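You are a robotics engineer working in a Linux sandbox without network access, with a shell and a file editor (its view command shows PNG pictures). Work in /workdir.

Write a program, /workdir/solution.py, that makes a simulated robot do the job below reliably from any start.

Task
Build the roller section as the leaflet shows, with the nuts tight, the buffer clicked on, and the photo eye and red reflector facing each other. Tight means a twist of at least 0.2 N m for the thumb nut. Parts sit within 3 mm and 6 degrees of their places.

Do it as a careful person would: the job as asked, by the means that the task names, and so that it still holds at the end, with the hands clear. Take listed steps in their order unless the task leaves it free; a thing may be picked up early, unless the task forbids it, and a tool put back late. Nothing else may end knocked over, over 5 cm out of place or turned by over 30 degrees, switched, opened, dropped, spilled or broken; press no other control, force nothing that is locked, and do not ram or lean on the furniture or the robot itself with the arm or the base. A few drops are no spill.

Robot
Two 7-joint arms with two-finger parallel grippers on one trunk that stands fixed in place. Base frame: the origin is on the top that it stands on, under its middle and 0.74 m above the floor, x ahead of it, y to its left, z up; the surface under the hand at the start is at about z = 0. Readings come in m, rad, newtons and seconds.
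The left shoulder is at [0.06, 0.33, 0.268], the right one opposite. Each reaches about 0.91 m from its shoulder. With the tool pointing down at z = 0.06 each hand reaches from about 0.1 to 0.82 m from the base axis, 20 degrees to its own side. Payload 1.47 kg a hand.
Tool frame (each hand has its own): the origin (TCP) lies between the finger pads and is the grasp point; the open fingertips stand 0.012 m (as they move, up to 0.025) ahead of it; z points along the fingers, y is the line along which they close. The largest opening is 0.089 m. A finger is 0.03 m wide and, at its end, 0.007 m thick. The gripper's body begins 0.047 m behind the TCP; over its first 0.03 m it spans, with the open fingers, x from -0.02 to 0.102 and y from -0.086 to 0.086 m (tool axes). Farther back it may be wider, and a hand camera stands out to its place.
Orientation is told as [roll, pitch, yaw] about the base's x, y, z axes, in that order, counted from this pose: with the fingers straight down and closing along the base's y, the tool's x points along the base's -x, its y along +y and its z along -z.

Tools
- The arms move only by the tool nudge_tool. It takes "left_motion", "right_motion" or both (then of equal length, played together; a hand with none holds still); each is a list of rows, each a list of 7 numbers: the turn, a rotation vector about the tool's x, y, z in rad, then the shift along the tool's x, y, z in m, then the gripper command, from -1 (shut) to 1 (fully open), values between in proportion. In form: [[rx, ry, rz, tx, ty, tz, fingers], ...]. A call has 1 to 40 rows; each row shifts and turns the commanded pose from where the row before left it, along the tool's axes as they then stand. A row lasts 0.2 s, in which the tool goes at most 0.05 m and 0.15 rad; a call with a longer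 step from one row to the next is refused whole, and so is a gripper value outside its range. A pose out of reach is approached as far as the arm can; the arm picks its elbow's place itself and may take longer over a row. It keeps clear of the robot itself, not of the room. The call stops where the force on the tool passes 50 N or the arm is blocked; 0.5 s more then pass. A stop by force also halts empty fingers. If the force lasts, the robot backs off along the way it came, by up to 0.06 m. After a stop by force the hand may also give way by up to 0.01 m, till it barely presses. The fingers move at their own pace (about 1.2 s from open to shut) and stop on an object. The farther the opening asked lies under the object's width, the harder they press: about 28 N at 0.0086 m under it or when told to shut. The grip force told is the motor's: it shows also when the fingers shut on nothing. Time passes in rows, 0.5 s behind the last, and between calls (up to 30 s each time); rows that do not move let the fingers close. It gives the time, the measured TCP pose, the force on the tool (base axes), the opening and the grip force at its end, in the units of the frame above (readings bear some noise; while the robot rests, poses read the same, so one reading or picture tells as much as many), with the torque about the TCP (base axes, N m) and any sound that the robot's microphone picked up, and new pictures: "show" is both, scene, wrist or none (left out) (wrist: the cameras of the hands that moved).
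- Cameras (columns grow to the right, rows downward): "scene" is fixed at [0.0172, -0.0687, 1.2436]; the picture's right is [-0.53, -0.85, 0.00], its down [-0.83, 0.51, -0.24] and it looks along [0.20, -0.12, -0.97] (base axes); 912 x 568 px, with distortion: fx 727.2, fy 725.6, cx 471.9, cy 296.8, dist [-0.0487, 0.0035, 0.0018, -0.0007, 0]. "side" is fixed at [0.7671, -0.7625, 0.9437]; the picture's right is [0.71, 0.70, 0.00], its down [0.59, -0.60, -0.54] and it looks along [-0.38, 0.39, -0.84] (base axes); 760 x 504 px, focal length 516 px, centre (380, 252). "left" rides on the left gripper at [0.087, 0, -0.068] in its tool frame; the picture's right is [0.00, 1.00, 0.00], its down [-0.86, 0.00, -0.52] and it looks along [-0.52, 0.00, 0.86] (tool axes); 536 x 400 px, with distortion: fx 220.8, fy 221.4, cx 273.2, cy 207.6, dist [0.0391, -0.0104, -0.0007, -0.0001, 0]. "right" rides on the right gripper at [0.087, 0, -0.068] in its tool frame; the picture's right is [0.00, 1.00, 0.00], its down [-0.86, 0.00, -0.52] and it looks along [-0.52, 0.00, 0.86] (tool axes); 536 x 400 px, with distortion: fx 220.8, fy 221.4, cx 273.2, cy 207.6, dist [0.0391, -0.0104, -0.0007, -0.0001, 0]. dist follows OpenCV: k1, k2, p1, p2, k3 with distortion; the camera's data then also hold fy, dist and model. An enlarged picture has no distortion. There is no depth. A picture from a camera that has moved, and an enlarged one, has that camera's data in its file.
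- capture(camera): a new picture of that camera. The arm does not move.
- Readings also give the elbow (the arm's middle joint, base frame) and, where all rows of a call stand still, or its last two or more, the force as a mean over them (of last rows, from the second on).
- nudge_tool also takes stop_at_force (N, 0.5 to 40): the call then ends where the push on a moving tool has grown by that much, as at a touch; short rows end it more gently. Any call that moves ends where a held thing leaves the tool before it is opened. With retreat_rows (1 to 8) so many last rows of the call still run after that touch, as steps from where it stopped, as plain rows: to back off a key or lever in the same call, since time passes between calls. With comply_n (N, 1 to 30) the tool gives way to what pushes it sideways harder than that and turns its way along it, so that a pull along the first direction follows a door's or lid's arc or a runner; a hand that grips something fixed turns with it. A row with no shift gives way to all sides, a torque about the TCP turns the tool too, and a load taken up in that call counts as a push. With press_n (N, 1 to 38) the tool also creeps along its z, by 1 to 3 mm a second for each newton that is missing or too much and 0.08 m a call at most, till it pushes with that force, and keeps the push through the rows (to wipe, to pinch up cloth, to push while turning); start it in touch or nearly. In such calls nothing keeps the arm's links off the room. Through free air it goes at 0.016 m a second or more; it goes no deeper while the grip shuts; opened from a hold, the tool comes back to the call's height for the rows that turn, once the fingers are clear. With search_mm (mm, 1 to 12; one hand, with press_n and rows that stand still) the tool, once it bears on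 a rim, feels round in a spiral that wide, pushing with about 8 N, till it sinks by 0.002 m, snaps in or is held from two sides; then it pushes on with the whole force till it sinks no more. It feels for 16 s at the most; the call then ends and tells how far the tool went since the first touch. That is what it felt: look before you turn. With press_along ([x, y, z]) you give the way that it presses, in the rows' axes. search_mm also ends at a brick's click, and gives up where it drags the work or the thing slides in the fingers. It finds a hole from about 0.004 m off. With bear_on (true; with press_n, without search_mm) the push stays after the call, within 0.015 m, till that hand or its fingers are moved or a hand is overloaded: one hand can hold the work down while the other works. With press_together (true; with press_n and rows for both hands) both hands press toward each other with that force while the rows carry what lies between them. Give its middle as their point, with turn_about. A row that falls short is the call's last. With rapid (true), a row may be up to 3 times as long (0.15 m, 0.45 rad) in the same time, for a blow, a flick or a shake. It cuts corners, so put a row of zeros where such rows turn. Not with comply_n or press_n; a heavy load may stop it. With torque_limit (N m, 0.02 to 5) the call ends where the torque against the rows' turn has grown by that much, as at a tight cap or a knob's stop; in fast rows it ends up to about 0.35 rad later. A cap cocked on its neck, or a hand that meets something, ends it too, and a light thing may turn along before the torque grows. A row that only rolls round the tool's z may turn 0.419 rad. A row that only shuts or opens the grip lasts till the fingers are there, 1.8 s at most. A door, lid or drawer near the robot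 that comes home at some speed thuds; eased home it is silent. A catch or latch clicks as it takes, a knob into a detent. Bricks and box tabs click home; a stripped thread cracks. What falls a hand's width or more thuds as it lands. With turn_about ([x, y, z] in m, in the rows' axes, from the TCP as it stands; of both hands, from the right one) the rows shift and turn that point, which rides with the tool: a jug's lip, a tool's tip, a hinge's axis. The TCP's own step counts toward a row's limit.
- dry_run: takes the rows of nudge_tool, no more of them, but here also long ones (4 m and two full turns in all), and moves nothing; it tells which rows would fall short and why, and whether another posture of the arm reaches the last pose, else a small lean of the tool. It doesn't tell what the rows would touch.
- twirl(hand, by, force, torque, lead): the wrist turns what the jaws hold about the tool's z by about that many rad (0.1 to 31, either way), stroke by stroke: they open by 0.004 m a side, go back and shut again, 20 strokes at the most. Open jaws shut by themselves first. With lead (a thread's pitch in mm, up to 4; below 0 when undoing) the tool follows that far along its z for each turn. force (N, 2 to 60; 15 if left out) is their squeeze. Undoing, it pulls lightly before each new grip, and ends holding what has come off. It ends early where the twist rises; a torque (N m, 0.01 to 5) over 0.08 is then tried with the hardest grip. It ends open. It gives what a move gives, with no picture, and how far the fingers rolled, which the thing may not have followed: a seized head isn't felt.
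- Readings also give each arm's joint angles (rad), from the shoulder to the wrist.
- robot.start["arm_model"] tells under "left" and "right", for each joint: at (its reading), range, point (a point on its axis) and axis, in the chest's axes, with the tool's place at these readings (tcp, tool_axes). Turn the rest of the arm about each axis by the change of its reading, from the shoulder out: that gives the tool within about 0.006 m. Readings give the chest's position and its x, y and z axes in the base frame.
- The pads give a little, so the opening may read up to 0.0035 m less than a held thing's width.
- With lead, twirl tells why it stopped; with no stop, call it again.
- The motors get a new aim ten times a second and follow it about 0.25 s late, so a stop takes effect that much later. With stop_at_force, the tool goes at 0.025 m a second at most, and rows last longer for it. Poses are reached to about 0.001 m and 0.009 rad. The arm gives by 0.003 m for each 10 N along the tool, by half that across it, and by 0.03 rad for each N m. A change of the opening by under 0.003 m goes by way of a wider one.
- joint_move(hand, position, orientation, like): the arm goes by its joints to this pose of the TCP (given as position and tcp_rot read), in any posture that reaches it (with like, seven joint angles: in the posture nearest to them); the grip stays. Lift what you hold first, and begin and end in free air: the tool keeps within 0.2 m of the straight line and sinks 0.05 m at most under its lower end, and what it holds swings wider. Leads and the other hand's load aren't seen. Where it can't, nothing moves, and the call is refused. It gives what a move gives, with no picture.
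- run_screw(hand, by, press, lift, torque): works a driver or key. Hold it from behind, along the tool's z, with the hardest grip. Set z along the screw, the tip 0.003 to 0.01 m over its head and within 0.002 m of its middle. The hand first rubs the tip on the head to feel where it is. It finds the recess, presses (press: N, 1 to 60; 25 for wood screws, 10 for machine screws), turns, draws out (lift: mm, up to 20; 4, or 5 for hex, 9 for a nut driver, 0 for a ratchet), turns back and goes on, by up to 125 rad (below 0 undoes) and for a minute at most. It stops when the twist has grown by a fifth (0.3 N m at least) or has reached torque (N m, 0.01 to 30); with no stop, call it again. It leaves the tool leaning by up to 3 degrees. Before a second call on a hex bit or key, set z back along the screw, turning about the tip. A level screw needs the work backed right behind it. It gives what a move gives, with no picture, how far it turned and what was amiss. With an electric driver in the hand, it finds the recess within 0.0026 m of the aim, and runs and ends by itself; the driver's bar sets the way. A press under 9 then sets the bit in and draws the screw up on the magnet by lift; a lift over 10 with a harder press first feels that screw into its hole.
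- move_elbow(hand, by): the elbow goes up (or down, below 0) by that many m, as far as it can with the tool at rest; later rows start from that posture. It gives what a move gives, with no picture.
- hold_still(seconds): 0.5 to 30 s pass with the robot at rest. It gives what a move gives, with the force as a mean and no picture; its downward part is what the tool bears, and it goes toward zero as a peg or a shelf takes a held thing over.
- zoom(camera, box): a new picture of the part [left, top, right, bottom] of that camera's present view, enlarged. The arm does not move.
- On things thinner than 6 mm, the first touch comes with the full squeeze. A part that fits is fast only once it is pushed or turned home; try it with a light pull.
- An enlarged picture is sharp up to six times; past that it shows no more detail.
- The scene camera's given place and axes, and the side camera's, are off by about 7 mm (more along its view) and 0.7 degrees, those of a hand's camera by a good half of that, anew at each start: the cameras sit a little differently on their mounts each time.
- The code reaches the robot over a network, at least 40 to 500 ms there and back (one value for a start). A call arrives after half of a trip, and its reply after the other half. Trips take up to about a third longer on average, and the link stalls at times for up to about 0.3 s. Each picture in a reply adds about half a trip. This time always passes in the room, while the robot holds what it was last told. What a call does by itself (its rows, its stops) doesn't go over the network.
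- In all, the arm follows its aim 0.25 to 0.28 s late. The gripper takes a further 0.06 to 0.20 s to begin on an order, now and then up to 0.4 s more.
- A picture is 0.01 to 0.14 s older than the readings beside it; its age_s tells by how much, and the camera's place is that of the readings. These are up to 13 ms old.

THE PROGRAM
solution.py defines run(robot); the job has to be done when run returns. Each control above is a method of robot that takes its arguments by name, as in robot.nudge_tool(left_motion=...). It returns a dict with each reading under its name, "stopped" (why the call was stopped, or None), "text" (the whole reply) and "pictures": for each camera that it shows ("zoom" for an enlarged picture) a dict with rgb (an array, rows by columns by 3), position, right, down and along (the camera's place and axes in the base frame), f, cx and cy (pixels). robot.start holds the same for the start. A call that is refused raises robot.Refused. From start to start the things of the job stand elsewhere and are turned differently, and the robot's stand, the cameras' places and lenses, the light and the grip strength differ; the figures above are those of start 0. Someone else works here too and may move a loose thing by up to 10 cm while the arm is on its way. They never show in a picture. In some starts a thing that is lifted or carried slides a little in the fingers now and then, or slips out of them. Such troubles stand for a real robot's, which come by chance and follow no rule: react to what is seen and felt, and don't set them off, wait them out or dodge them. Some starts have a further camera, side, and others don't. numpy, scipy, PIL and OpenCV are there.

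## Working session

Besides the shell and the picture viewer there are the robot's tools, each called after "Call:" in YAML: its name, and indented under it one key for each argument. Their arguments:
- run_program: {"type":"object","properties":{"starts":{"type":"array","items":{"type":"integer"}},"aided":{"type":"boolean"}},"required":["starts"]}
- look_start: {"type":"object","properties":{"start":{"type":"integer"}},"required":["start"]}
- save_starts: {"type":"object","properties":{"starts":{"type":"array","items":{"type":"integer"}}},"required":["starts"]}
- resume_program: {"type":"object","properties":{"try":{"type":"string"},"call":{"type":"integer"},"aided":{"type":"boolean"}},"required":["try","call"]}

Start 0 reads:
t: 0.0
left_position: [0.462, -0.0315, 0.2985]
left_tcp_rot: [0.0, 0.0, 0.0]
left_ft_force: [0.0, 0.4, 0.8]
left_torque: [-0.02, -0.02, 0.0]
left_opening: 0.0888
left_grasp_force: 0.0
left_joint angles: [0.555, 0.216, 0.204, 1.574, -0.045, 1.356, -2.379]
left_elbow: [0.1505, 0.2608, 0.5455]
right_position: [0.328, -0.4115, 0.3562]
right_tcp_rot: [0.0, 0.0, 0.0]
right_ft_force: [-0.2, -0.1, 0.6]
right_torque: [0.01, 0.04, -0.05]
right_opening: 0.0887
right_grasp_force: 0.1
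right_joint angles: [-0.831, -0.723, 0.34, 2.243, 0.223, 1.592, 2.576]
right_elbow: [-0.0337, -0.2001, 0.5226]
chest position: [-0.0, -0.0001, 0.268]
chest axes: [[1.0, -0.0002, 0.0], [0.0002, 1.0, 0.0], [0.0, 0.0, 1.0]]
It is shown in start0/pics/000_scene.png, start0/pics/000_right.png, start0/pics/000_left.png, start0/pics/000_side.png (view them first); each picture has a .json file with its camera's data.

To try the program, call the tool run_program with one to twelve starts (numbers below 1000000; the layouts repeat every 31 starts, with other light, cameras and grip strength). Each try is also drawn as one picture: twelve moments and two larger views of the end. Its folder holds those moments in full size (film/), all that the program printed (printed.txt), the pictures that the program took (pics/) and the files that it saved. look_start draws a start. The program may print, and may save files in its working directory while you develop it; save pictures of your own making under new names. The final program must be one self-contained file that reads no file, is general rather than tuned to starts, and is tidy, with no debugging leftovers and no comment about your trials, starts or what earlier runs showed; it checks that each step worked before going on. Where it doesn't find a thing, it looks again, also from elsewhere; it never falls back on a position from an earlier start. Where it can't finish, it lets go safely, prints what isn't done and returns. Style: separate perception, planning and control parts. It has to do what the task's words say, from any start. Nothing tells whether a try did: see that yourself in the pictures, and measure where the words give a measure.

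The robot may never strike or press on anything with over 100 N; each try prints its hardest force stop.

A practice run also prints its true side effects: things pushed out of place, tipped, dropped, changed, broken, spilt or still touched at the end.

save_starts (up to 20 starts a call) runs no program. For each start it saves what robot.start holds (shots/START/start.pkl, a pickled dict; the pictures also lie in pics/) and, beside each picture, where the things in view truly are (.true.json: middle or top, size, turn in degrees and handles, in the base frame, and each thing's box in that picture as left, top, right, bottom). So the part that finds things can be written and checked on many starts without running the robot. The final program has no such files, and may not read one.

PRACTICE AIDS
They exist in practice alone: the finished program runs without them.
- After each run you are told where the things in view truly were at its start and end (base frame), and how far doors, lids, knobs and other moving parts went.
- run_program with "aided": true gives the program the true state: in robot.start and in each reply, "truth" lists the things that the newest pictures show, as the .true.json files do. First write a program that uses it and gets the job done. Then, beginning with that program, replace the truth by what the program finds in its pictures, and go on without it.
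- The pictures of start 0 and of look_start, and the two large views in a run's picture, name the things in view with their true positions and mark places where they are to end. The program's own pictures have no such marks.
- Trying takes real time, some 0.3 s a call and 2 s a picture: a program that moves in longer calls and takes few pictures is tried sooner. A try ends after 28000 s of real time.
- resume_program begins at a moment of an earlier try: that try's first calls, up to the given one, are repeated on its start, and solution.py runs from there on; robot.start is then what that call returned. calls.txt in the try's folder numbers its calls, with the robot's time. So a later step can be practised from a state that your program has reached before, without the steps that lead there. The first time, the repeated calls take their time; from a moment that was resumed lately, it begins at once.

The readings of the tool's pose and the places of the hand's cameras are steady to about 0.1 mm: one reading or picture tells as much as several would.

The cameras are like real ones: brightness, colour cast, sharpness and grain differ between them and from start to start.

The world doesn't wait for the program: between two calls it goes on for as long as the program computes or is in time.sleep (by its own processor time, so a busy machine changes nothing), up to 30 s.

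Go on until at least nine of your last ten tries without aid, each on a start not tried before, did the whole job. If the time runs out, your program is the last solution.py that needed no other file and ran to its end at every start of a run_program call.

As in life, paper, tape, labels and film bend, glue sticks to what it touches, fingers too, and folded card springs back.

```bash
cd /workdir; ls -laR . | head -100; cat start0/pics/*.json | head -200
```

```text
.:
total 16
drwxr-xr-x  4 agent agent 4096 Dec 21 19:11 .
drwxr-xr-x 22 root  root  4096 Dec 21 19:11 ..
drwxr-xr-x  2 agent agent 4096 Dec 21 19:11 pics
drwxr-xr-x  3 agent agent 4096 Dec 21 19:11 start0

./pics:
total 8
drwxr-xr-x 2 agent agent 4096 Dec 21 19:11 .
drwxr-xr-x 4 agent agent 4096 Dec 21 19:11 ..

./start0:
total 12
drwxr-xr-x 3 agent agent 4096 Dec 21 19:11 .
drwxr-xr-x 4 agent agent 4096 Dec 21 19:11 ..
drwxr-xr-x 2 agent agent 4096 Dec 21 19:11 pics

./start0/pics:
total 1700
drwxr-xr-x 2 agent agent   4096 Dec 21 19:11 .
drwxr-xr-x 3 agent agent   4096 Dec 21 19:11 ..
-rw-r--r-- 1 agent agent    275 Jan  1  1970 000_left.json
-rw-r--r-- 1 agent agent 278760 Jan  1  1970 000_left.png
-rw-r--r-- 1 agent agent    275 Jan  1  1970 000_right.json
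-rw-r--r-- 1 agent agent 318581 Jan  1  1970 000_right.png
-rw-r--r-- 1 agent agent    279 Jan  1  1970 000_scene.json
-rw-r--r-- 1 agent agent 624420 Jan  1  1970 000_scene.png
-rw-r--r-- 1 agent agent    198 Jan  1  1970 000_side.json
-rw-r--r-- 1 agent agent 487249 Jan  1  1970 000_side.png
{"position": [0.3758, -0.033, 0.3664], "right": [-0.0003, 1.0, -0.0003], "down": [0.8559, 0.0004, 0.517], "along": [0.517, -0.0001, -0.8559], "f": 220.8, "cx": 273.2, "cy": 207.6, "fy": 221.4, "dist": [0.0391, -0.0104, -0.0007, -0.0001, 0], "model": "radial", "age_s": 0.024}{"position": [0.2422, -0.4106, 0.4235], "right": [0.0001, 1.0, -0.0003], "down": [0.856, 0.0001, 0.5169], "along": [0.5169, -0.0002, -0.856], "f": 220.8, "cx": 273.2, "cy": 207.6, "fy": 221.4, "dist": [0.0391, -0.0104, -0.0007, -0.0001, 0], "model": "radial", "age_s": 0.025}{"position": [0.0172, -0.0687, 1.2436], "right": [-0.5276, -0.8495, 0.0], "down": [-0.8256, 0.5128, -0.2356], "along": [0.2002, -0.1243, -0.9718], "f": 727.2, "cx": 471.9, "cy": 296.8, "fy": 725.6, "dist": [-0.0487, 0.0035, 0.0018, -0.0007, 0], "model": "radial", "age_s": 0.065}{"position": [0.7671, -0.7625, 0.9437], "right": [0.7097, 0.7045, 0.0], "down": [0.5914, -0.5958, -0.5435], "along": [-0.3829, 0.3857, -0.8394], "f": 515.5, "cx": 380.0, "cy": 252.0, "age_s": 0.066}
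```

View /workdir/start0/pics/000_scene.png

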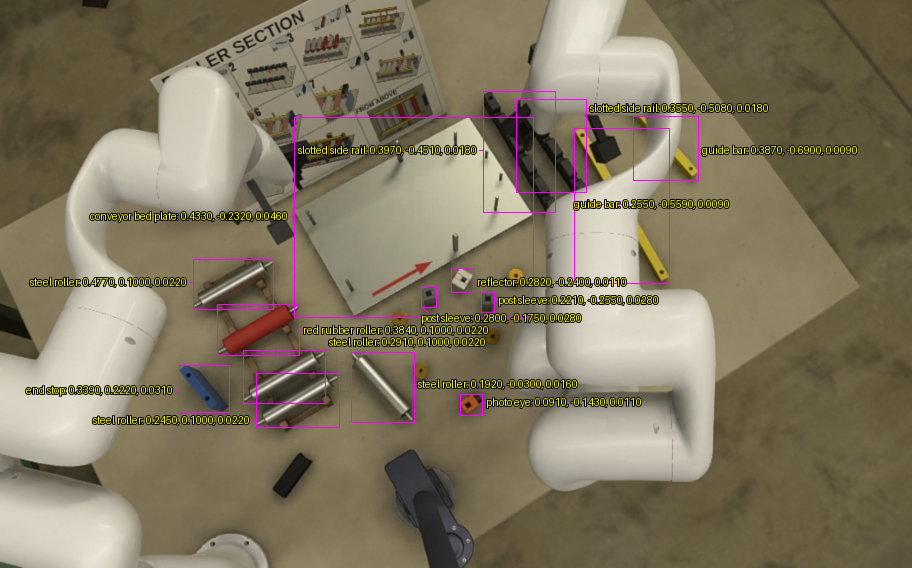

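View /workdir/start0/pics/000_side.png

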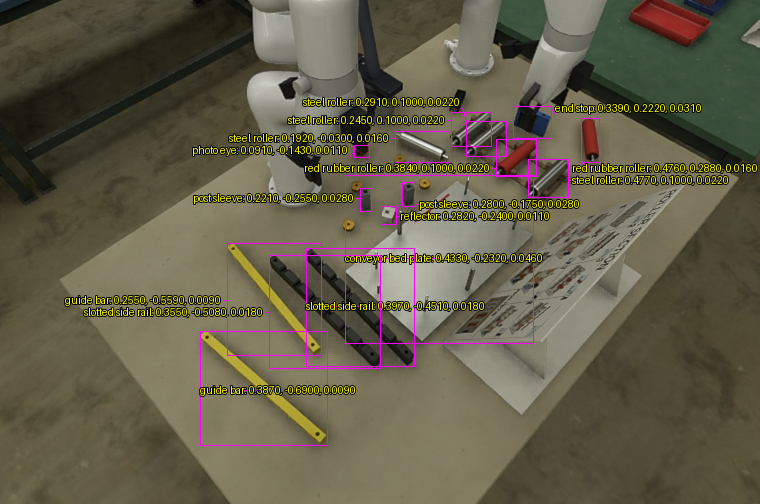

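View /workdir/start0/pics/000_left.png

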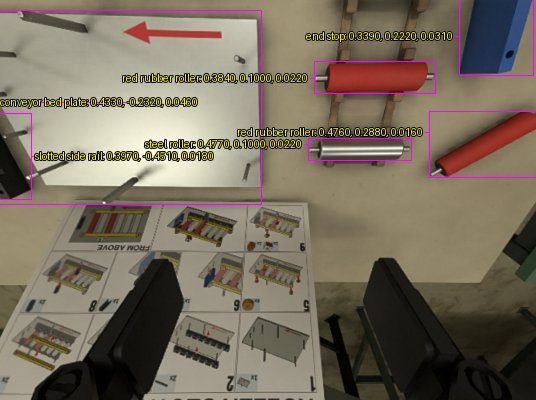

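View /workdir/start0/pics/000_right.png

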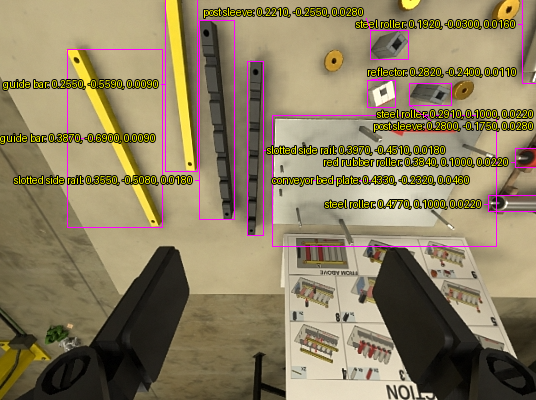

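Call:
save_starts:
  starts: [0,1,2,3,4,5,6,7,8,9,10,11,12,13,14,15,16,17,18,19]

```text
shots/0: start.pkl, pics/000_scene.true.json, pics/000_right.true.json, pics/000_left.true.json, pics/000_side.true.json
shots/1: start.pkl, pics/000_scene.true.json, pics/000_right.true.json, pics/000_left.true.json, pics/000_side.true.json
shots/2: start.pkl, pics/000_scene.true.json, pics/000_right.true.json, pics/000_left.true.json, pics/000_side.true.json
shots/3: start.pkl, pics/000_scene.true.json, pics/000_right.true.json, pics/000_left.true.json, pics/000_side.true.json
shots/4: start.pkl, pics/000_scene.true.json, pics/000_right.true.json, pics/000_left.true.json, pics/000_side.true.json
shots/5: start.pkl, pics/000_scene.true.json, pics/000_right.true.json, pics/000_left.true.json, pics/000_side.true.json
shots/6: start.pkl, pics/000_scene.true.json, pics/000_right.true.json, pics/000_left.true.json, pics/000_side.true.json
shots/7: start.pkl, pics/000_scene.true.json, pics/000_right.true.json, pics/000_left.true.json, pics/000_side.true.json
shots/8: start.pkl, pics/000_scene.true.json, pics/000_right.true.json, pics/000_left.true.json, pics/000_side.true.json
shots/9: start.pkl, pics/000_scene.true.json, pics/000_right.true.json, pics/000_left.true.json, pics/000_side.true.json
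shots/10: start.pkl, pics/000_scene.true.json, pics/000_right.true.json, pics/000_left.true.json, pics/000_side.true.json
shots/11: start.pkl, pics/000_scene.true.json, pics/000_right.true.json, pics/000_left.true.json, pics/000_side.true.json
shots/12: start.pkl, pics/000_scene.true.json, pics/000_right.true.json, pics/000_left.true.json, pics/000_side.true.json
shots/13: start.pkl, pics/000_scene.true.json, pics/000_right.true.json, pics/000_left.true.json, pics/000_side.true.json
shots/14: start.pkl, pics/000_scene.true.json, pics/000_right.true.json, pics/000_left.true.json, pics/000_side.true.json
shots/15: start.pkl, pics/000_scene.true.json, pics/000_right.true.json, pics/000_left.true.json, pics/000_side.true.json
shots/16: start.pkl, pics/000_scene.true.json, pics/000_right.true.json, pics/000_left.true.json, pics/000_side.true.json
shots/17: start.pkl, pics/000_scene.true.json, pics/000_right.true.json, pics/000_left.true.json, pics/000_side.true.json
shots/18: start.pkl, pics/000_scene.true.json, pics/000_right.true.json, pics/000_left.true.json, pics/000_side.true.json
shots/19: start.pkl, pics/000_scene.true.json, pics/000_right.true.json, pics/000_left.true.json, pics/000_side.true.json
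```

```bash
cd /workdir; nproc; free -g; python3 -c "import sys,numpy,scipy,cv2,PIL; print(sys.version, numpy.__version__, scipy.__version__, cv2.__version__, PIL.__version__)"; pip list 2>/dev/null | head -50; which gcc g++
```

```text
2
               total        used        free      shared  buff/cache   available
Mem:               3           0           3           0           0           3
Swap:              0           0           0
3.13.15 (main, Aug  5 2026, 12:25:43) [GCC 15.3.0] 2.3.5 1.16.1 4.12.0 12.3.0which: no gcc in (/usr/local/sbin:/usr/local/bin:/usr/sbin:/usr/bin:/sbin:/bin)
which: no g++ in (/usr/local/sbin:/usr/local/bin:/usr/sbin:/usr/bin:/sbin:/bin)
```

Call:
save_starts:
  starts: [20,21,22,23,24,25,26,27,28,29,30]

```text
shots/20: start.pkl, pics/000_scene.true.json, pics/000_right.true.json, pics/000_left.true.json, pics/000_side.true.json
shots/21: start.pkl, pics/000_scene.true.json, pics/000_right.true.json, pics/000_left.true.json, pics/000_side.true.json
shots/22: start.pkl, pics/000_scene.true.json, pics/000_right.true.json, pics/000_left.true.json, pics/000_side.true.json
shots/23: start.pkl, pics/000_scene.true.json, pics/000_right.true.json, pics/000_left.true.json, pics/000_side.true.json
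shots/24: start.pkl, pics/000_scene.true.json, pics/000_right.true.json, pics/000_left.true.json, pics/000_side.true.json
shots/25: start.pkl, pics/000_scene.true.json, pics/000_right.true.json, pics/000_left.true.json, pics/000_side.true.json
shots/26: start.pkl, pics/000_scene.true.json, pics/000_right.true.json, pics/000_left.true.json, pics/000_side.true.json
shots/27: start.pkl, pics/000_scene.true.json, pics/000_right.true.json, pics/000_left.true.json, pics/000_side.true.json
shots/28: start.pkl, pics/000_scene.true.json, pics/000_right.true.json, pics/000_left.true.json, pics/000_side.true.json
shots/29: start.pkl, pics/000_scene.true.json, pics/000_right.true.json, pics/000_left.true.json, pics/000_side.true.json
shots/30: start.pkl, pics/000_scene.true.json, pics/000_right.true.json, pics/000_left.true.json, pics/000_side.true.json
```

```bash
cd /workdir; df -h . | tail -1; ls shots/0 shots/0/pics; python3 -c "
import json
for c in ['scene','side','left','right']:
    d=json.load(open(f'shots/0/pics/000_{c}.true.json'))
    print(c, type(d))
    if c=='scene':
        for k in (d if isinstance(d,list) else d.items()): print(k)
"; python3 -c "
import pickle
s=pickle.load(open('shots/0/start.pkl','rb'))
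for k,v in s.items():
    if k=='pictures': print(k,{c:list(p.keys()) for c,p in v.items()})
    else: print(k, str(v)[:1500])
"
```

```text
/dev/vda        252G  1.5G   80G   2% /
shots/0:
pics
start.pkl

shots/0/pics:
000_left.json
000_left.png
000_left.true.json
000_right.json
000_right.png
000_right.true.json
000_scene.json
000_scene.png
000_scene.true.json
000_side.json
000_side.png
000_side.true.json
scene <class 'dict'>
('time_s', 0.0)
('things', [{'name': 'conveyor bed plate', 'centre': [0.433, -0.232, 0.046], 'size': [0.363, 0.224, 0.091], 'yaw': -91.0, 'tilt': 0, 'foot_top_z': [0.0, 0.091], 'box': [294, 117, 533, 317]}, {'name': 'slotted side rail', 'centre': [0.397, -0.451, 0.018], 'size': [0.316, 0.016, 0.036], 'yaw': -4.0, 'tilt': 0, 'foot_top_z': [0.0, 0.036], 'box': [483, 91, 555, 212]}, {'name': 'guide bar', 'centre': [0.387, -0.69, 0.009], 'size': [0.316, 0.016, 0.018], 'yaw': -174.0, 'tilt': 0, 'foot_top_z': [0.0, 0.018], 'box': [633, 116, 698, 180]}, {'name': 'slotted side rail', 'centre': [0.355, -0.508, 0.018], 'size': [0.316, 0.016, 0.036], 'yaw': -1.0, 'tilt': 0, 'foot_top_z': [0.0, 0.036], 'box': [516, 99, 586, 192]}, {'name': 'guide bar', 'centre': [0.255, -0.559, 0.009], 'size': [0.316, 0.016, 0.018], 'yaw': -5.0, 'tilt': 0, 'foot_top_z': [0.0, 0.018], 'box': [574, 128, 669, 283]}, {'name': 'steel roller', 'centre': [0.245, 0.1, 0.022], 'size': [0.152, 0.032, 0.032], 'yaw': -90.0, 'tilt': 3, 'foot_top_z': [0.005, 0.039], 'box': [256, 373, 339, 427]}, {'name': 'steel roller', 'centre': [0.192, -0.03, 0.016], 'size': [0.152, 0.032, 0.032], 'yaw': 11.0, 'tilt': 0, 'foot_top_z': [0.0, 0.032], 'box': [351, 352, 414, 422]}, {'name': 'steel roller', 'centre': [0.477, 0.1, 0.022], 'size': [0.152, 0.032, 0.032], 'yaw': -90.0, 'tilt': 3, 'foot_top_z': [0.005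, 0.039], 'box': [193, 259, 273, 309]}, {'name': 'red rubber roller', 'centre': [0.384, 0.1, 0.022], 'size': [0.152, 0.032, 0.032], 'yaw': -90.0, 'tilt': 3, 'foot_top_z': [0.005, 0.039], 'box': [217, 304, 299, 355]}, {'name': 'steel roller', 'centre': [0.291, 0.1, 0.022], 'size': [0.152, 0.032, 0.032], 'yaw': -90.0, 'tilt': 3, 'foot_top_z': [0.005, 0.039], 'box': [243, 350, 325, 403]}, {'name': 'red rubber roller', 'centre': [0.476, 0.288, 0.016], 'size': [0.152, 0.032, 0.032], 'yaw': 127.0, 'tilt': 0, 'foot_top_z': [0.0, 0.032]}, {'name': 'end stop', 'centre': [0.339, 0.222, 0.031], 'size': [0.014, 0.084, 0.062], 'yaw': -79.0, 'tilt': 0, 'foot_top_z': [0.0, 0.062], 'box': [179, 365, 229, 412]}, {'name': 'post sleeve', 'centre': [0.28, -0.175, 0.028], 'size': [0.02, 0.02, 0.056], 'yaw': 162.0, 'tilt': 0, 'foot_top_z': [0.0, 0.056], 'box': [421, 286, 436, 307]}, {'name': 'post sleeve', 'centre': [0.221, -0.255, 0.028], 'size': [0.02, 0.02, 0.056], 'yaw': -124.0, 'tilt': 0, 'foot_top_z': [0.0, 0.056], 'box': [481, 292, 494, 312]}, {'name': 'photo eye', 'centre': [0.091, -0.143, 0.011], 'size': [0.022, 0.034, 0.022], 'yaw': -177.0, 'tilt': 0, 'foot_top_z': [0.0, 0.022], 'box': [460, 394, 482, 415]}, {'name': 'reflector', 'centre': [0.282, -0.24, 0.011], 'size': [0.03, 0.028, 0.022], 'yaw': 117.0, 'tilt': 0, 'foot_top_z': [0.0, 0.022], 'box': [451, 268, 473, 292]}])
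side <class 'dict'>
left <class 'dict'>
right <class 'dict'>
stopped None
text t: 0.0
left_position: [0.462, -0.0315, 0.2985]
left_tcp_rot: [0.0, 0.0, 0.0]
left_ft_force: [0.0, 0.4, 0.8]
left_torque: [-0.02, -0.02, 0.0]
left_opening: 0.0888
left_grasp_force: 0.0
left_joint angles: [0.555, 0.216, 0.204, 1.574, -0.045, 1.356, -2.379]
left_elbow: [0.1505, 0.2608, 0.5455]
right_position: [0.328, -0.4115, 0.3562]
right_tcp_rot: [0.0, 0.0, 0.0]
right_ft_force: [-0.2, -0.1, 0.6]
right_torque: [0.01, 0.04, -0.05]
right_opening: 0.0887
right_grasp_force: 0.1
right_joint angles: [-0.831, -0.723, 0.34, 2.243, 0.223, 1.592, 2.576]
right_elbow: [-0.0337, -0.2001, 0.5226]
chest position: [-0.0, -0.0001, 0.268]
chest axes: [[1.0, -0.0002, 0.0], [0.0002, 1.0, 0.0], [0.0, 0.0, 1.0]]
t 0.0
left_position [0.462, -0.0315, 0.2985]
left_tcp_rot [0.0, 0.0, 0.0]
left_ft_force [0.0, 0.4, 0.8]
left_torque [-0.02, -0.02, 0.0]
left_opening 0.0888
left_grasp_force 0.0
left_joint angles [0.555, 0.216, 0.204, 1.574, -0.045, 1.356, -2.379]
left_elbow [0.1505, 0.2608, 0.5455]
right_position [0.328, -0.4115, 0.3562]
right_tcp_rot [0.0, 0.0, 0.0]
right_ft_force [-0.2, -0.1, 0.6]
right_torque [0.01, 0.04, -0.05]
right_opening 0.0887
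right_grasp_force 0.1
right_joint angles [-0.831, -0.723, 0.34, 2.243, 0.223, 1.592, 2.576]
right_elbow [-0.0337, -0.2001, 0.5226]
chest position [-0.0, -0.0001, 0.268]
chest axes [[1.0, -0.0002, 0.0], [0.0002, 1.0, 0.0], [0.0, 0.0, 1.0]]
pictures {'scene': ['position', 'right', 'down', 'along', 'f', 'cx', 'cy', 'fy', 'dist', 'model', 'age_s', 'rgb'], 'right': ['position', 'right', 'down', 'along', 'f', 'cx', 'cy', 'fy', 'dist', 'model', 'age_s', 'rgb'], 'left': ['position', 'right', 'down', 'along', 'f', 'cx', 'cy', 'fy', 'dist', 'model', 'age_s', 'rgb'], 'side': ['position', 'right', 'down', 'along', 'f', 'cx', 'cy', 'age_s', 'rgb']}
arm_model {'left': {'at': [0.55432, 0.21694, 0.20403, 1.57394, -0.04468, 1.35525, -2.37836], 'range': [[-3.05433, 3.05433], [-2.02458, 2.05949], [-3.05433, 3.05433], [-0.05236, 3.15905], [-3.05433, 3.05433], [-1.65806, 3.10669], [-3.05433, 3.05433]], 'point': [[0.06, 0.33, 0.0], [0.06, 0.33, 0.0], [0.1136, 0.2968, 0.2862], [0.1507, 0.2613, 0.2751], [0.4068, 0.0211, 0.2775], [0.4068, 0.0211, 0.2775], [0.4618, -0.0314, 0.1805]], 'axis': [[0.0, 0.0, -1.0], [0.5263, 0.8503, 0.0], [-0.183, 0.1133, -0.9766], [0.6837, 0.7285, -0.0436], [-0.7059, 0.6753, 0.2138], [0.6913, 0.7226, 0.0], [0.0, 0.0001, 1.0]], 'slides': [False, False, False, False, False, False, False], 'tcp': [0.4618, -0.0314, 0.0307], 'tool_axes': [[-1.0, 0.0, 0.0], [0.0, 1.0, -0.0001], [0.0, -0.0001, -1.0]]}, 'right': {'at': [-0.8313, -0.72326, 0.34104, 2.24327, 0.22305, 1.59174, 2.57541], 'range': [[-3.05433, 3.05433], [-2.02458, 2.05949], [-3.05433, 3.05433], [-0.05236, 3.15905], [-3.05433, 3.05433], [-1.65806, 3.10669], [-3.05433, 3.05433]], 'point': [[0.06, -0.33, 0.0], [0.06, -0.33, 0.0], [-0.0707, -0.1867, 0.2197], [-0.0327, -0.2023, 0.2524], [0.2641, -0.3708, 0.3351], [0.2641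, -0.3708, 0.3351], [0.3282, -0.4116, 0.2381]], 'axis': [[0.0, 0.0, 1.0], [0.7388, 0.674, 0.0], [-0.446, 0.4889, 0.7497], [0.5273, 0.8204, -0.2213], [0.8436, -0.5366, 0.0209], [0.5367, 0.8438, -0.0002], [-0.0002, -0.0001, -1.0]], 'slides': [False, False, False, False, False, False, False], 'tcp': [0.3282, -0.4116, 0.0883], 'tool_axes': [[-1.0, 0.0002
```

```bash
cd /workdir; cat > /workdir/dev_truth.py <<'E'
import json,sys,glob
def things(n):
    out={}
    for f in glob.glob(f'shots/{n}/pics/*.true.json'):
        d=json.load(open(f))
        for t in d['things']:
            out[(t['name'],tuple(t['centre']))]=t
    return list(out.values())
if __name__=='__main__':
    for n in sys.argv[1:]:
        print('start',n)
        for t in sorted(things(n),key=lambda t:t['name']):
            print('  ',t['name'],t['centre'],t['size'],t['yaw'],t['tilt'],{k:v for k,v in t.items() if k not in('name','centre','size','yaw','tilt','box','foot_top_z')})
E
python3 dev_truth.py 0 1 2; python3 -c "
import json
d=json.load(open('shots/0/pics/000_scene.true.json')); print(d.keys())
"
python3 -c "
from PIL import Image
ims=[Image.open(f'shots/{n}/pics/000_scene.png') for n in range(6)]
print([i.size for i in ims])
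W,H=912,568
o=Image.new('RGB',(W*2,H*3))
for k,i in enumerate(ims): o.paste(i,((k%2)*W,(k//2)*H))
o.save('pics/m1.png')
"
```

```text
start 0
   conveyor bed plate [0.433, -0.232, 0.046] [0.363, 0.224, 0.091] -91.0 0 {}
   end stop [0.339, 0.222, 0.031] [0.014, 0.084, 0.062] -79.0 0 {}
   guide bar [0.387, -0.69, 0.009] [0.316, 0.016, 0.018] -174.0 0 {}
   guide bar [0.255, -0.559, 0.009] [0.316, 0.016, 0.018] -5.0 0 {}
   photo eye [0.091, -0.143, 0.011] [0.022, 0.034, 0.022] -177.0 0 {}
   post sleeve [0.28, -0.175, 0.028] [0.02, 0.02, 0.056] 162.0 0 {}
   post sleeve [0.221, -0.255, 0.028] [0.02, 0.02, 0.056] -124.0 0 {}
   red rubber roller [0.384, 0.1, 0.022] [0.152, 0.032, 0.032] -90.0 3 {}
   red rubber roller [0.476, 0.288, 0.016] [0.152, 0.032, 0.032] 127.0 0 {}
   reflector [0.282, -0.24, 0.011] [0.03, 0.028, 0.022] 117.0 0 {}
   slotted side rail [0.397, -0.451, 0.018] [0.316, 0.016, 0.036] -4.0 0 {}
   slotted side rail [0.355, -0.508, 0.018] [0.316, 0.016, 0.036] -1.0 0 {}
   steel roller [0.245, 0.1, 0.022] [0.152, 0.032, 0.032] -90.0 3 {}
   steel roller [0.192, -0.03, 0.016] [0.152, 0.032, 0.032] 11.0 0 {}
   steel roller [0.477, 0.1, 0.022] [0.152, 0.032, 0.032] -90.0 3 {}
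   steel roller [0.291, 0.1, 0.022] [0.152, 0.032, 0.032] -90.0 3 {}
start 1
   conveyor bed plate [0.426, -0.009, 0.046] [0.363, 0.224, 0.091] -93.0 0 {}
   end stop [0.253, 0.461, 0.031] [0.014, 0.084, 0.062] -57.0 0 {}
   guide bar [0.261, -0.426, 0.009] [0.316, 0.016, 0.018] -2.0 0 {}
   guide bar [0.359, -0.385, 0.009] [0.316, 0.016, 0.018] 0.0 0 {}
   photo eye [0.206, -0.163, 0.011] [0.022, 0.034, 0.022] 83.0 0 {}
   post sleeve [0.247, -0.211, 0.028] [0.02, 0.02, 0.056] -105.0 0 {}
   post sleeve [0.26, -0.144, 0.028] [0.02, 0.02, 0.056] 53.0 0 {}
   red rubber roller [0.443, 0.434, 0.016] [0.152, 0.032, 0.032] 173.0 0 {}
   red rubber roller [0.439, 0.296, 0.022] [0.152, 0.032, 0.032] -95.0 3 {}
   reflector [0.19, 0.081, 0.011] [0.03, 0.028, 0.022] 63.0 0 {}
   slotted side rail [0.28, -0.251, 0.018] [0.316, 0.016, 0.036] -1.0 0 {}
   slotted side rail [0.472, -0.32, 0.018] [0.316, 0.016, 0.036] 170.0 0 {}
   steel roller [0.254, 0.311, 0.022] [0.152, 0.032, 0.032] -95.0 3 {}
   steel roller [0.159, 0.466, 0.016] [0.152, 0.032, 0.032] 85.0 0 {}
   steel roller [0.485, 0.292, 0.022] [0.152, 0.032, 0.032] -95.0 3 {}
   steel roller [0.073, 0.156, 0.016] [0.152, 0.032, 0.032] -90.0 0 {}
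start 2
   conveyor bed plate [0.424, 0.198, 0.046] [0.363, 0.224, 0.091] -90.0 0 {}
   end stop [0.228, 0.644, 0.031] [0.014, 0.084, 0.062] -104.0 0 {}
   guide bar [0.42, -0.151, 0.009] [0.316, 0.016, 0.018] 5.0 0 {}
   guide bar [0.344, -0.238, 0.009] [0.316, 0.016, 0.018] 166.0 0 {}
   photo eye [0.165, 0.388, 0.011] [0.022, 0.034, 0.022] -155.0 0 {}
   post sleeve [0.061, 0.151, 0.028] [0.02, 0.02, 0.056] -144.0 0 {}
   post sleeve [0.076, 0.192, 0.028] [0.02, 0.02, 0.056] 95.0 0 {}
   red rubber roller [0.384, 0.5, 0.022] [0.152, 0.032, 0.032] -90.0 3 {}
   red rubber roller [0.345, 0.746, 0.016] [0.152, 0.032, 0.032] 36.0 0 {}
   reflector [0.21, 0.133, 0.011] [0.03, 0.028, 0.022] 170.0 0 {}
   slotted side rail [0.383, -0.046, 0.018] [0.316, 0.016, 0.036] 2.0 0 {}
   slotted side rail [0.296, -0.093, 0.018] [0.316, 0.016, 0.036] -2.0 0 {}
   steel roller [0.141, 0.501, 0.016] [0.152, 0.032, 0.032] -101.0 0 {}
   steel roller [0.338, 0.5, 0.022] [0.152, 0.032, 0.032] -90.0 3 {}
   steel roller [0.571, 0.512, 0.016] [0.152, 0.032, 0.032] -83.0 0 {}
   steel roller [0.291, 0.5, 0.022] [0.152, 0.032, 0.032] -90.0 3 {}
dict_keys(['time_s', 'things'])
[(912, 568), (912, 568), (912, 568), (912, 568), (912, 568), (912, 568)]
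```

View /workdir/pics/m1.png

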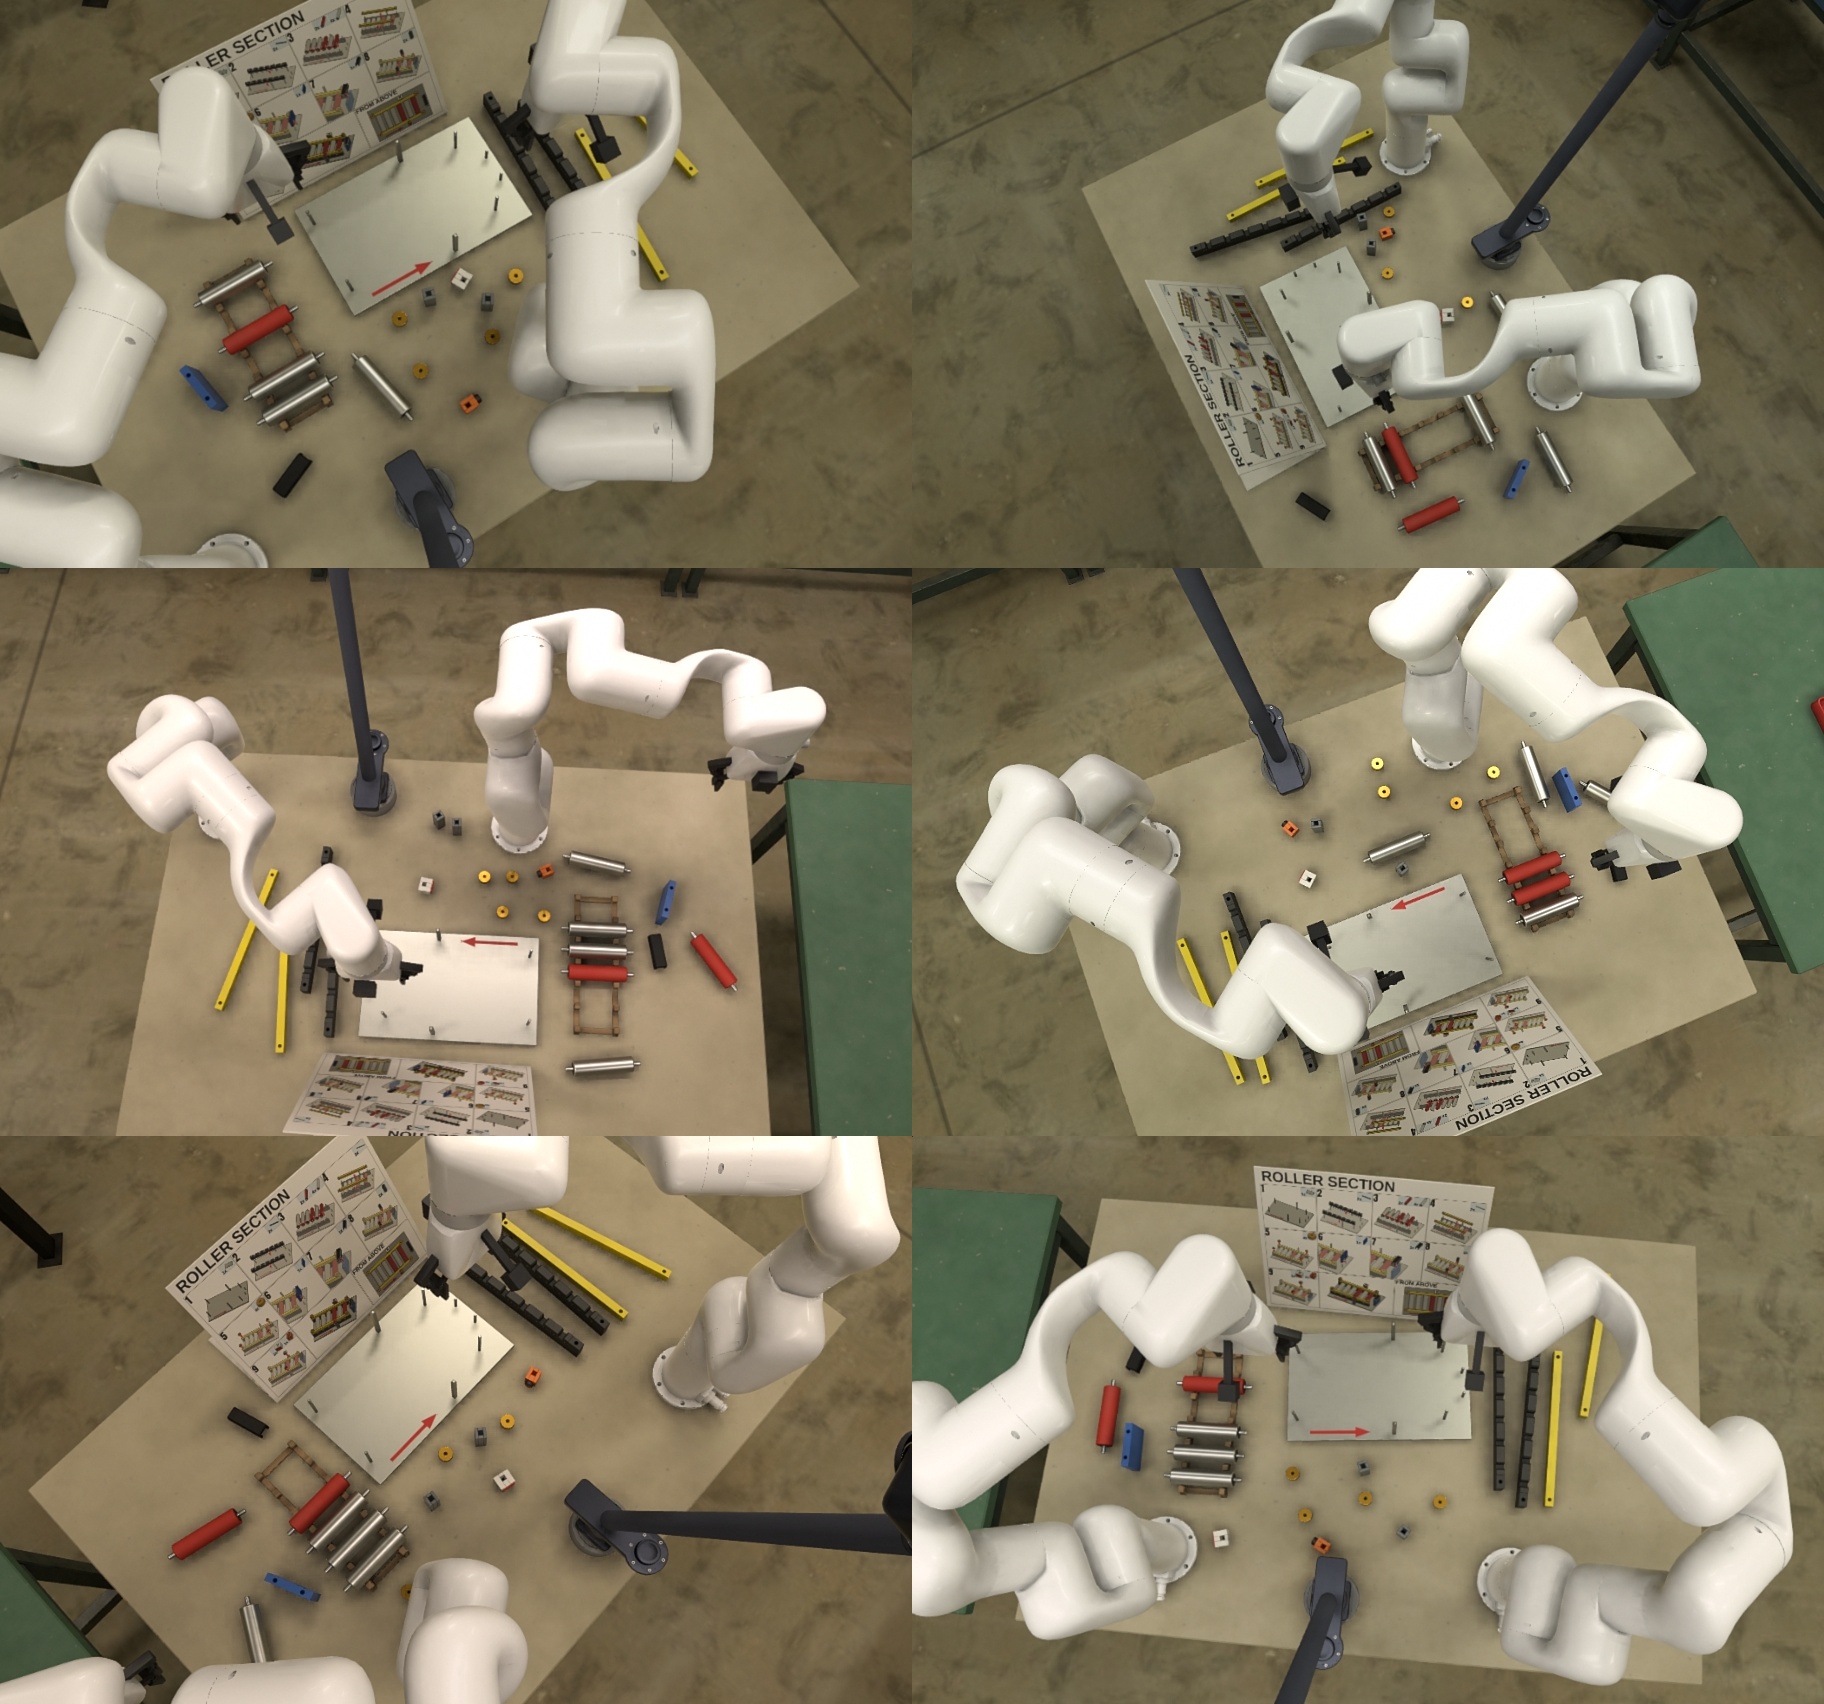

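```bash
cd /workdir; python3 - <<'E'
import json,pickle,numpy as np
from dev_truth import things
for n in range(31):
    T=things(n); s=pickle.load(open(f'shots/{n}/start.pkl','rb'))
    p=[t for t in T if 'plate' in t['name']][0]
    sc=s['pictures']['scene']
    print(n,p['centre'],p['size'],p['yaw'],len(T),'L',s['left_position'],'R',s['right_position'],'cam',np.round(sc['position'],2).tolist(),round(sc['f']),'side' in s['pictures'], s['chest position'], s['left_tcp_rot'])
E
cat > solution.py <<'E'
import numpy as np
from PIL import Image
def run(robot):
    r=robot.nudge_tool(left_motion=[[0,0,0,0,0.04,0,1]]*4, right_motion=[[0,0,0,0,-0.04,0,1]]*4, show='both')
    print(r['text'])
    print(r.keys())
    for i,box in enumerate([[335,20,595,190],[340,40,470,125],[460,45,590,130],[340,110,470,190],[460,110,590,190]]):
        z=robot.zoom(camera='scene',box=box)
        print(z['text'], {k:v for k,v in z['pictures']['zoom'].items() if k!='rgb'}, z['pictures']['zoom']['rgb'].shape)
E
```

```text
0 [0.433, -0.232, 0.046] [0.363, 0.224, 0.091] -91.0 16 L [0.462, -0.0315, 0.2985] R [0.328, -0.4115, 0.3562] cam [0.02, -0.07, 1.24] 727 True [-0.0, -0.0001, 0.268] [0.0, 0.0, 0.0]
1 [0.426, -0.009, 0.046] [0.363, 0.224, 0.091] -93.0 16 L [0.4332, 0.1628, 0.3004] R [0.3673, -0.1357, 0.3671] cam [0.52, 0.38, 1.5] 686 True [-0.0, 0.0, 0.2678] [0.0, 0.0, 0.0]
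2 [0.424, 0.198, 0.046] [0.363, 0.224, 0.091] -90.0 16 L [0.0685, 0.7304, 0.2998] R [0.4561, 0.0776, 0.2831] cam [0.69, 0.26, 1.55] 753 True [-0.0002, -0.0001, 0.268] [0.0, 0.0, 0.0]
3 [0.454, 0.081, 0.046] [0.363, 0.224, 0.091] -90.0 16 L [0.4177, 0.4863, 0.2777] R [0.4623, -0.0156, 0.353] cam [0.41, 0.07, 1.25] 595 True [-0.0, 0.0, 0.268] [0.0, 0.0, 0.0]
4 [0.447, 0.024, 0.046] [0.363, 0.224, 0.091] -89.0 16 L [0.3062, 0.6461, 0.2857] R [0.3847, -0.0731, 0.3567] cam [0.05, 0.28, 1.22] 696 True [-0.0001, 0.0, 0.2681] [0.0, 0.0, 0.0]
5 [0.421, -0.048, 0.046] [0.363, 0.224, 0.091] -84.0 16 L [0.3667, 0.1371, 0.3321] R [0.4196, -0.1954, 0.3041] cam [0.06, -0.09, 1.25] 647 True [-0.0, 0.0, 0.2679] [0.0, 0.0, 0.0]
6 [0.45, 0.113, 0.046] [0.363, 0.224, 0.091] -89.0 16 L [0.3858, 0.506, 0.37] R [0.4624, 0.0189, 0.325] cam [0.4, 0.15, 1.28] 645 True [0.0001, -0.0001, 0.268] [0.0, 0.0, 0.0]
7 [0.425, 0.121, 0.046] [0.363, 0.224, 0.091] -88.0 16 L [0.3517, 0.3946, 0.3277] R [0.3865, 0.0614, 0.3611] cam [0.27, -0.2, 1.22] 548 True [0.0001, 0.0001, 0.268] [0.0, 0.0, 0.0]
8 [0.437, -0.037, 0.046] [0.363, 0.224, 0.091] -89.0 16 L [0.357, 0.1607, 0.3641] R [0.3811, -0.0901, 0.3267] cam [-0.14, 0.2, 1.13] 753 True [-0.0, 0.0, 0.2681] [0.0, 0.0, 0.0]
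9 [0.434, -0.022, 0.046] [0.363, 0.224, 0.091] -92.0 16 L [0.4486, 0.2741, 0.322] R [0.3651, -0.1411, 0.3649] cam [-0.35, 0.03, 1.56] 753 True [-0.0, 0.0001, 0.2681] [0.0, 0.0, 0.0]
10 [0.44, -0.094, 0.046] [0.363, 0.224, 0.091] -90.0 16 L [0.3788, 0.0998, 0.3255] R [0.3848, -0.2571, 0.2922] cam [-0.01, -0.04, 1.21] 753 True [0.0, -0.0002, 0.2681] [0.0, 0.0, 0.0]
11 [0.447, -0.024, 0.046] [0.363, 0.224, 0.091] -89.0 16 L [0.453, 0.4321, 0.3151] R [0.3866, -0.0624, 0.3302] cam [0.5, 0.15, 1.26] 571 True [0.0, -0.0002, 0.2678] [0.0, 0.0, 0.0]
12 [0.426, -0.229, 0.046] [0.363, 0.224, 0.091] 91.0 16 L [0.3902, -0.0346, 0.3033] R [0.3568, -0.5322, 0.3385] cam [0.18, 0.09, 1.27] 524 True [0.0001, -0.0001, 0.2678] [0.0, 0.0, 0.0]
13 [0.441, 0.0, 0.046] [0.363, 0.224, 0.091] -87.0 16 L [0.3865, 0.2543, 0.3265] R [0.3771, -0.1056, 0.3396] cam [-0.05, 0.21, 1.22] 625 True [0.0, 0.0, 0.268] [0.0, -0.002, 0.0]
14 [0.445, 0.077, 0.046] [0.363, 0.224, 0.091] -90.0 16 L [0.3888, 0.4289, 0.3661] R [0.3891, 0.0439, 0.3218] cam [0.15, 0.11, 1.26] 558 True [-0.0002, 0.0001, 0.268] [0.0, 0.0, 0.0]
15 [0.429, -0.23, 0.046] [0.363, 0.224, 0.091] -93.0 16 L [0.3191, -0.0283, 0.376] R [0.4197, -0.3899, 0.2988] cam [0.47, -0.39, 1.57] 710 True [-0.0, 0.0001, 0.2679] [0.0, 0.0, 0.0]
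16 [0.442, -0.031, 0.046] [0.363, 0.224, 0.091] -91.0 16 L [0.3615, 0.1506, 0.3457] R [0.4231, -0.1873, 0.2799] cam [-0.03, -0.08, 1.21] 653 True [0.0, -0.0001, 0.2681] [0.0, 0.0, 0.0]
17 [0.44, -0.092, 0.046] [0.363, 0.224, 0.091] -95.0 16 L [0.3815, 0.0879, 0.3292] R [0.3961, -0.2393, 0.2958] cam [-0.16, -0.15, 1.11] 673 True [0.0001, 0.0002, 0.2681] [0.0, 0.0, 0.0]
18 [0.398, -0.027, 0.046] [0.363, 0.224, 0.091] -89.0 16 L [0.3926, 0.2448, 0.3276] R [0.37, -0.129, 0.3732] cam [-0.0, 0.18, 1.26] 603 True [-0.0, -0.0002, 0.268] [0.0, 0.0, 0.0]
19 [0.434, 0.005, 0.046] [0.363, 0.224, 0.091] -88.0 16 L [0.3987, 0.2349, 0.3225] R [0.3764, -0.108, 0.3699] cam [-0.0, 0.14, 1.23] 753 True [-0.0001, 0.0001, 0.268] [0.0, 0.0, 0.0]
20 [0.43, -0.102, 0.046] [0.363, 0.224, 0.091] -90.0 16 L [0.3172, 0.0451, 0.3758] R [0.3745, -0.2716, 0.3132] cam [-0.02, -0.18, 1.18] 681 True [0.0, 0.0001, 0.2681] [0.0, 0.0, 0.0]
21 [0.445, -0.095, 0.046] [0.363, 0.224, 0.091] -88.0 16 L [0.3763, 0.1097, 0.367] R [0.3986, -0.2351, 0.2916] cam [0.44, -0.2, 1.27] 578 True [-0.0001, -0.0001, 0.268] [0.0, 0.0, 0.0]
22 [0.443, -0.216, 0.046] [0.363, 0.224, 0.091] -89.0 16 L [0.3178, 0.0407, 0.3742] R [0.3637, -0.2864, 0.3179] cam [0.07, -0.07, 1.16] 632 True [-0.0001, 0.0001, 0.2679] [0.0, 0.0, 0.0]
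23 [0.437, -0.193, 0.046] [0.363, 0.224, 0.091] -93.0 16 L [0.5454, 0.0146, 0.2737] R [0.4104, -0.4328, 0.3363] cam [0.16, -0.29, 1.27] 591 True [-0.0, -0.0001, 0.268] [0.0, 0.0, 0.0]
24 [0.44, 0.012, 0.046] [0.363, 0.224, 0.091] 90.0 16 L [0.4121, 0.2108, 0.3122] R [0.3771, -0.106, 0.3304] cam [-0.0, 0.16, 1.26] 660 True [-0.0, -0.0002, 0.2678] [0.0, -0.002, 0.0]
25 [0.452, 0.016, 0.046] [0.363, 0.224, 0.091] -89.0 16 L [0.3425, 0.1895, 0.3372] R [0.3805, -0.0922, 0.3514] cam [0.77, 0.31, 1.53] 676 True [-0.0001, 0.0001, 0.268] [0.0, 0.0, 0.0]
26 [0.441, -0.061, 0.046] [0.363, 0.224, 0.091] -92.0 16 L [0.4452, 0.1265, 0.2789] R [0.4134, -0.2082, 0.2833] cam [-0.01, -0.06, 1.23] 654 True [0.0002, -0.0, 0.268] [0.0, 0.0, 0.0]
27 [0.382, 0.219, 0.046] [0.363, 0.224, 0.091] -95.0 16 L [0.0686, 0.7302, 0.3117] R [0.3911, 0.0205, 0.3611] cam [0.52, 0.37, 1.25] 638 True [-0.0001, 0.0, 0.268] [0.0, 0.0, 0.0]
28 [0.445, -0.057, 0.046] [0.363, 0.224, 0.091] -87.0 16 L [0.4473, 0.1183, 0.2706] R [0.3877, -0.2526, 0.3311] cam [0.2, -0.3, 1.58] 753 True [0.0001, 0.0001, 0.2679] [0.0, 0.0, 0.0]
29 [0.443, -0.208, 0.046] [0.363, 0.224, 0.091] -91.0 16 L [0.4627, 0.0159, 0.3539] R [0.3456, -0.4635, 0.3762] cam [0.08, -0.1, 1.19] 611 True [-0.0002, 0.0001, 0.268] [0.0, 0.0, 0.0]
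30 [0.411, -0.134, 0.046] [0.363, 0.224, 0.091] 89.0 16 L [0.4627, -0.012, 0.2893] R [0.4155, -0.4012, 0.372] cam [0.63, 0.26, 1.49] 753 True [0.0, -0.0001, 0.2678] [0.0, 0.0, 0.0]
```

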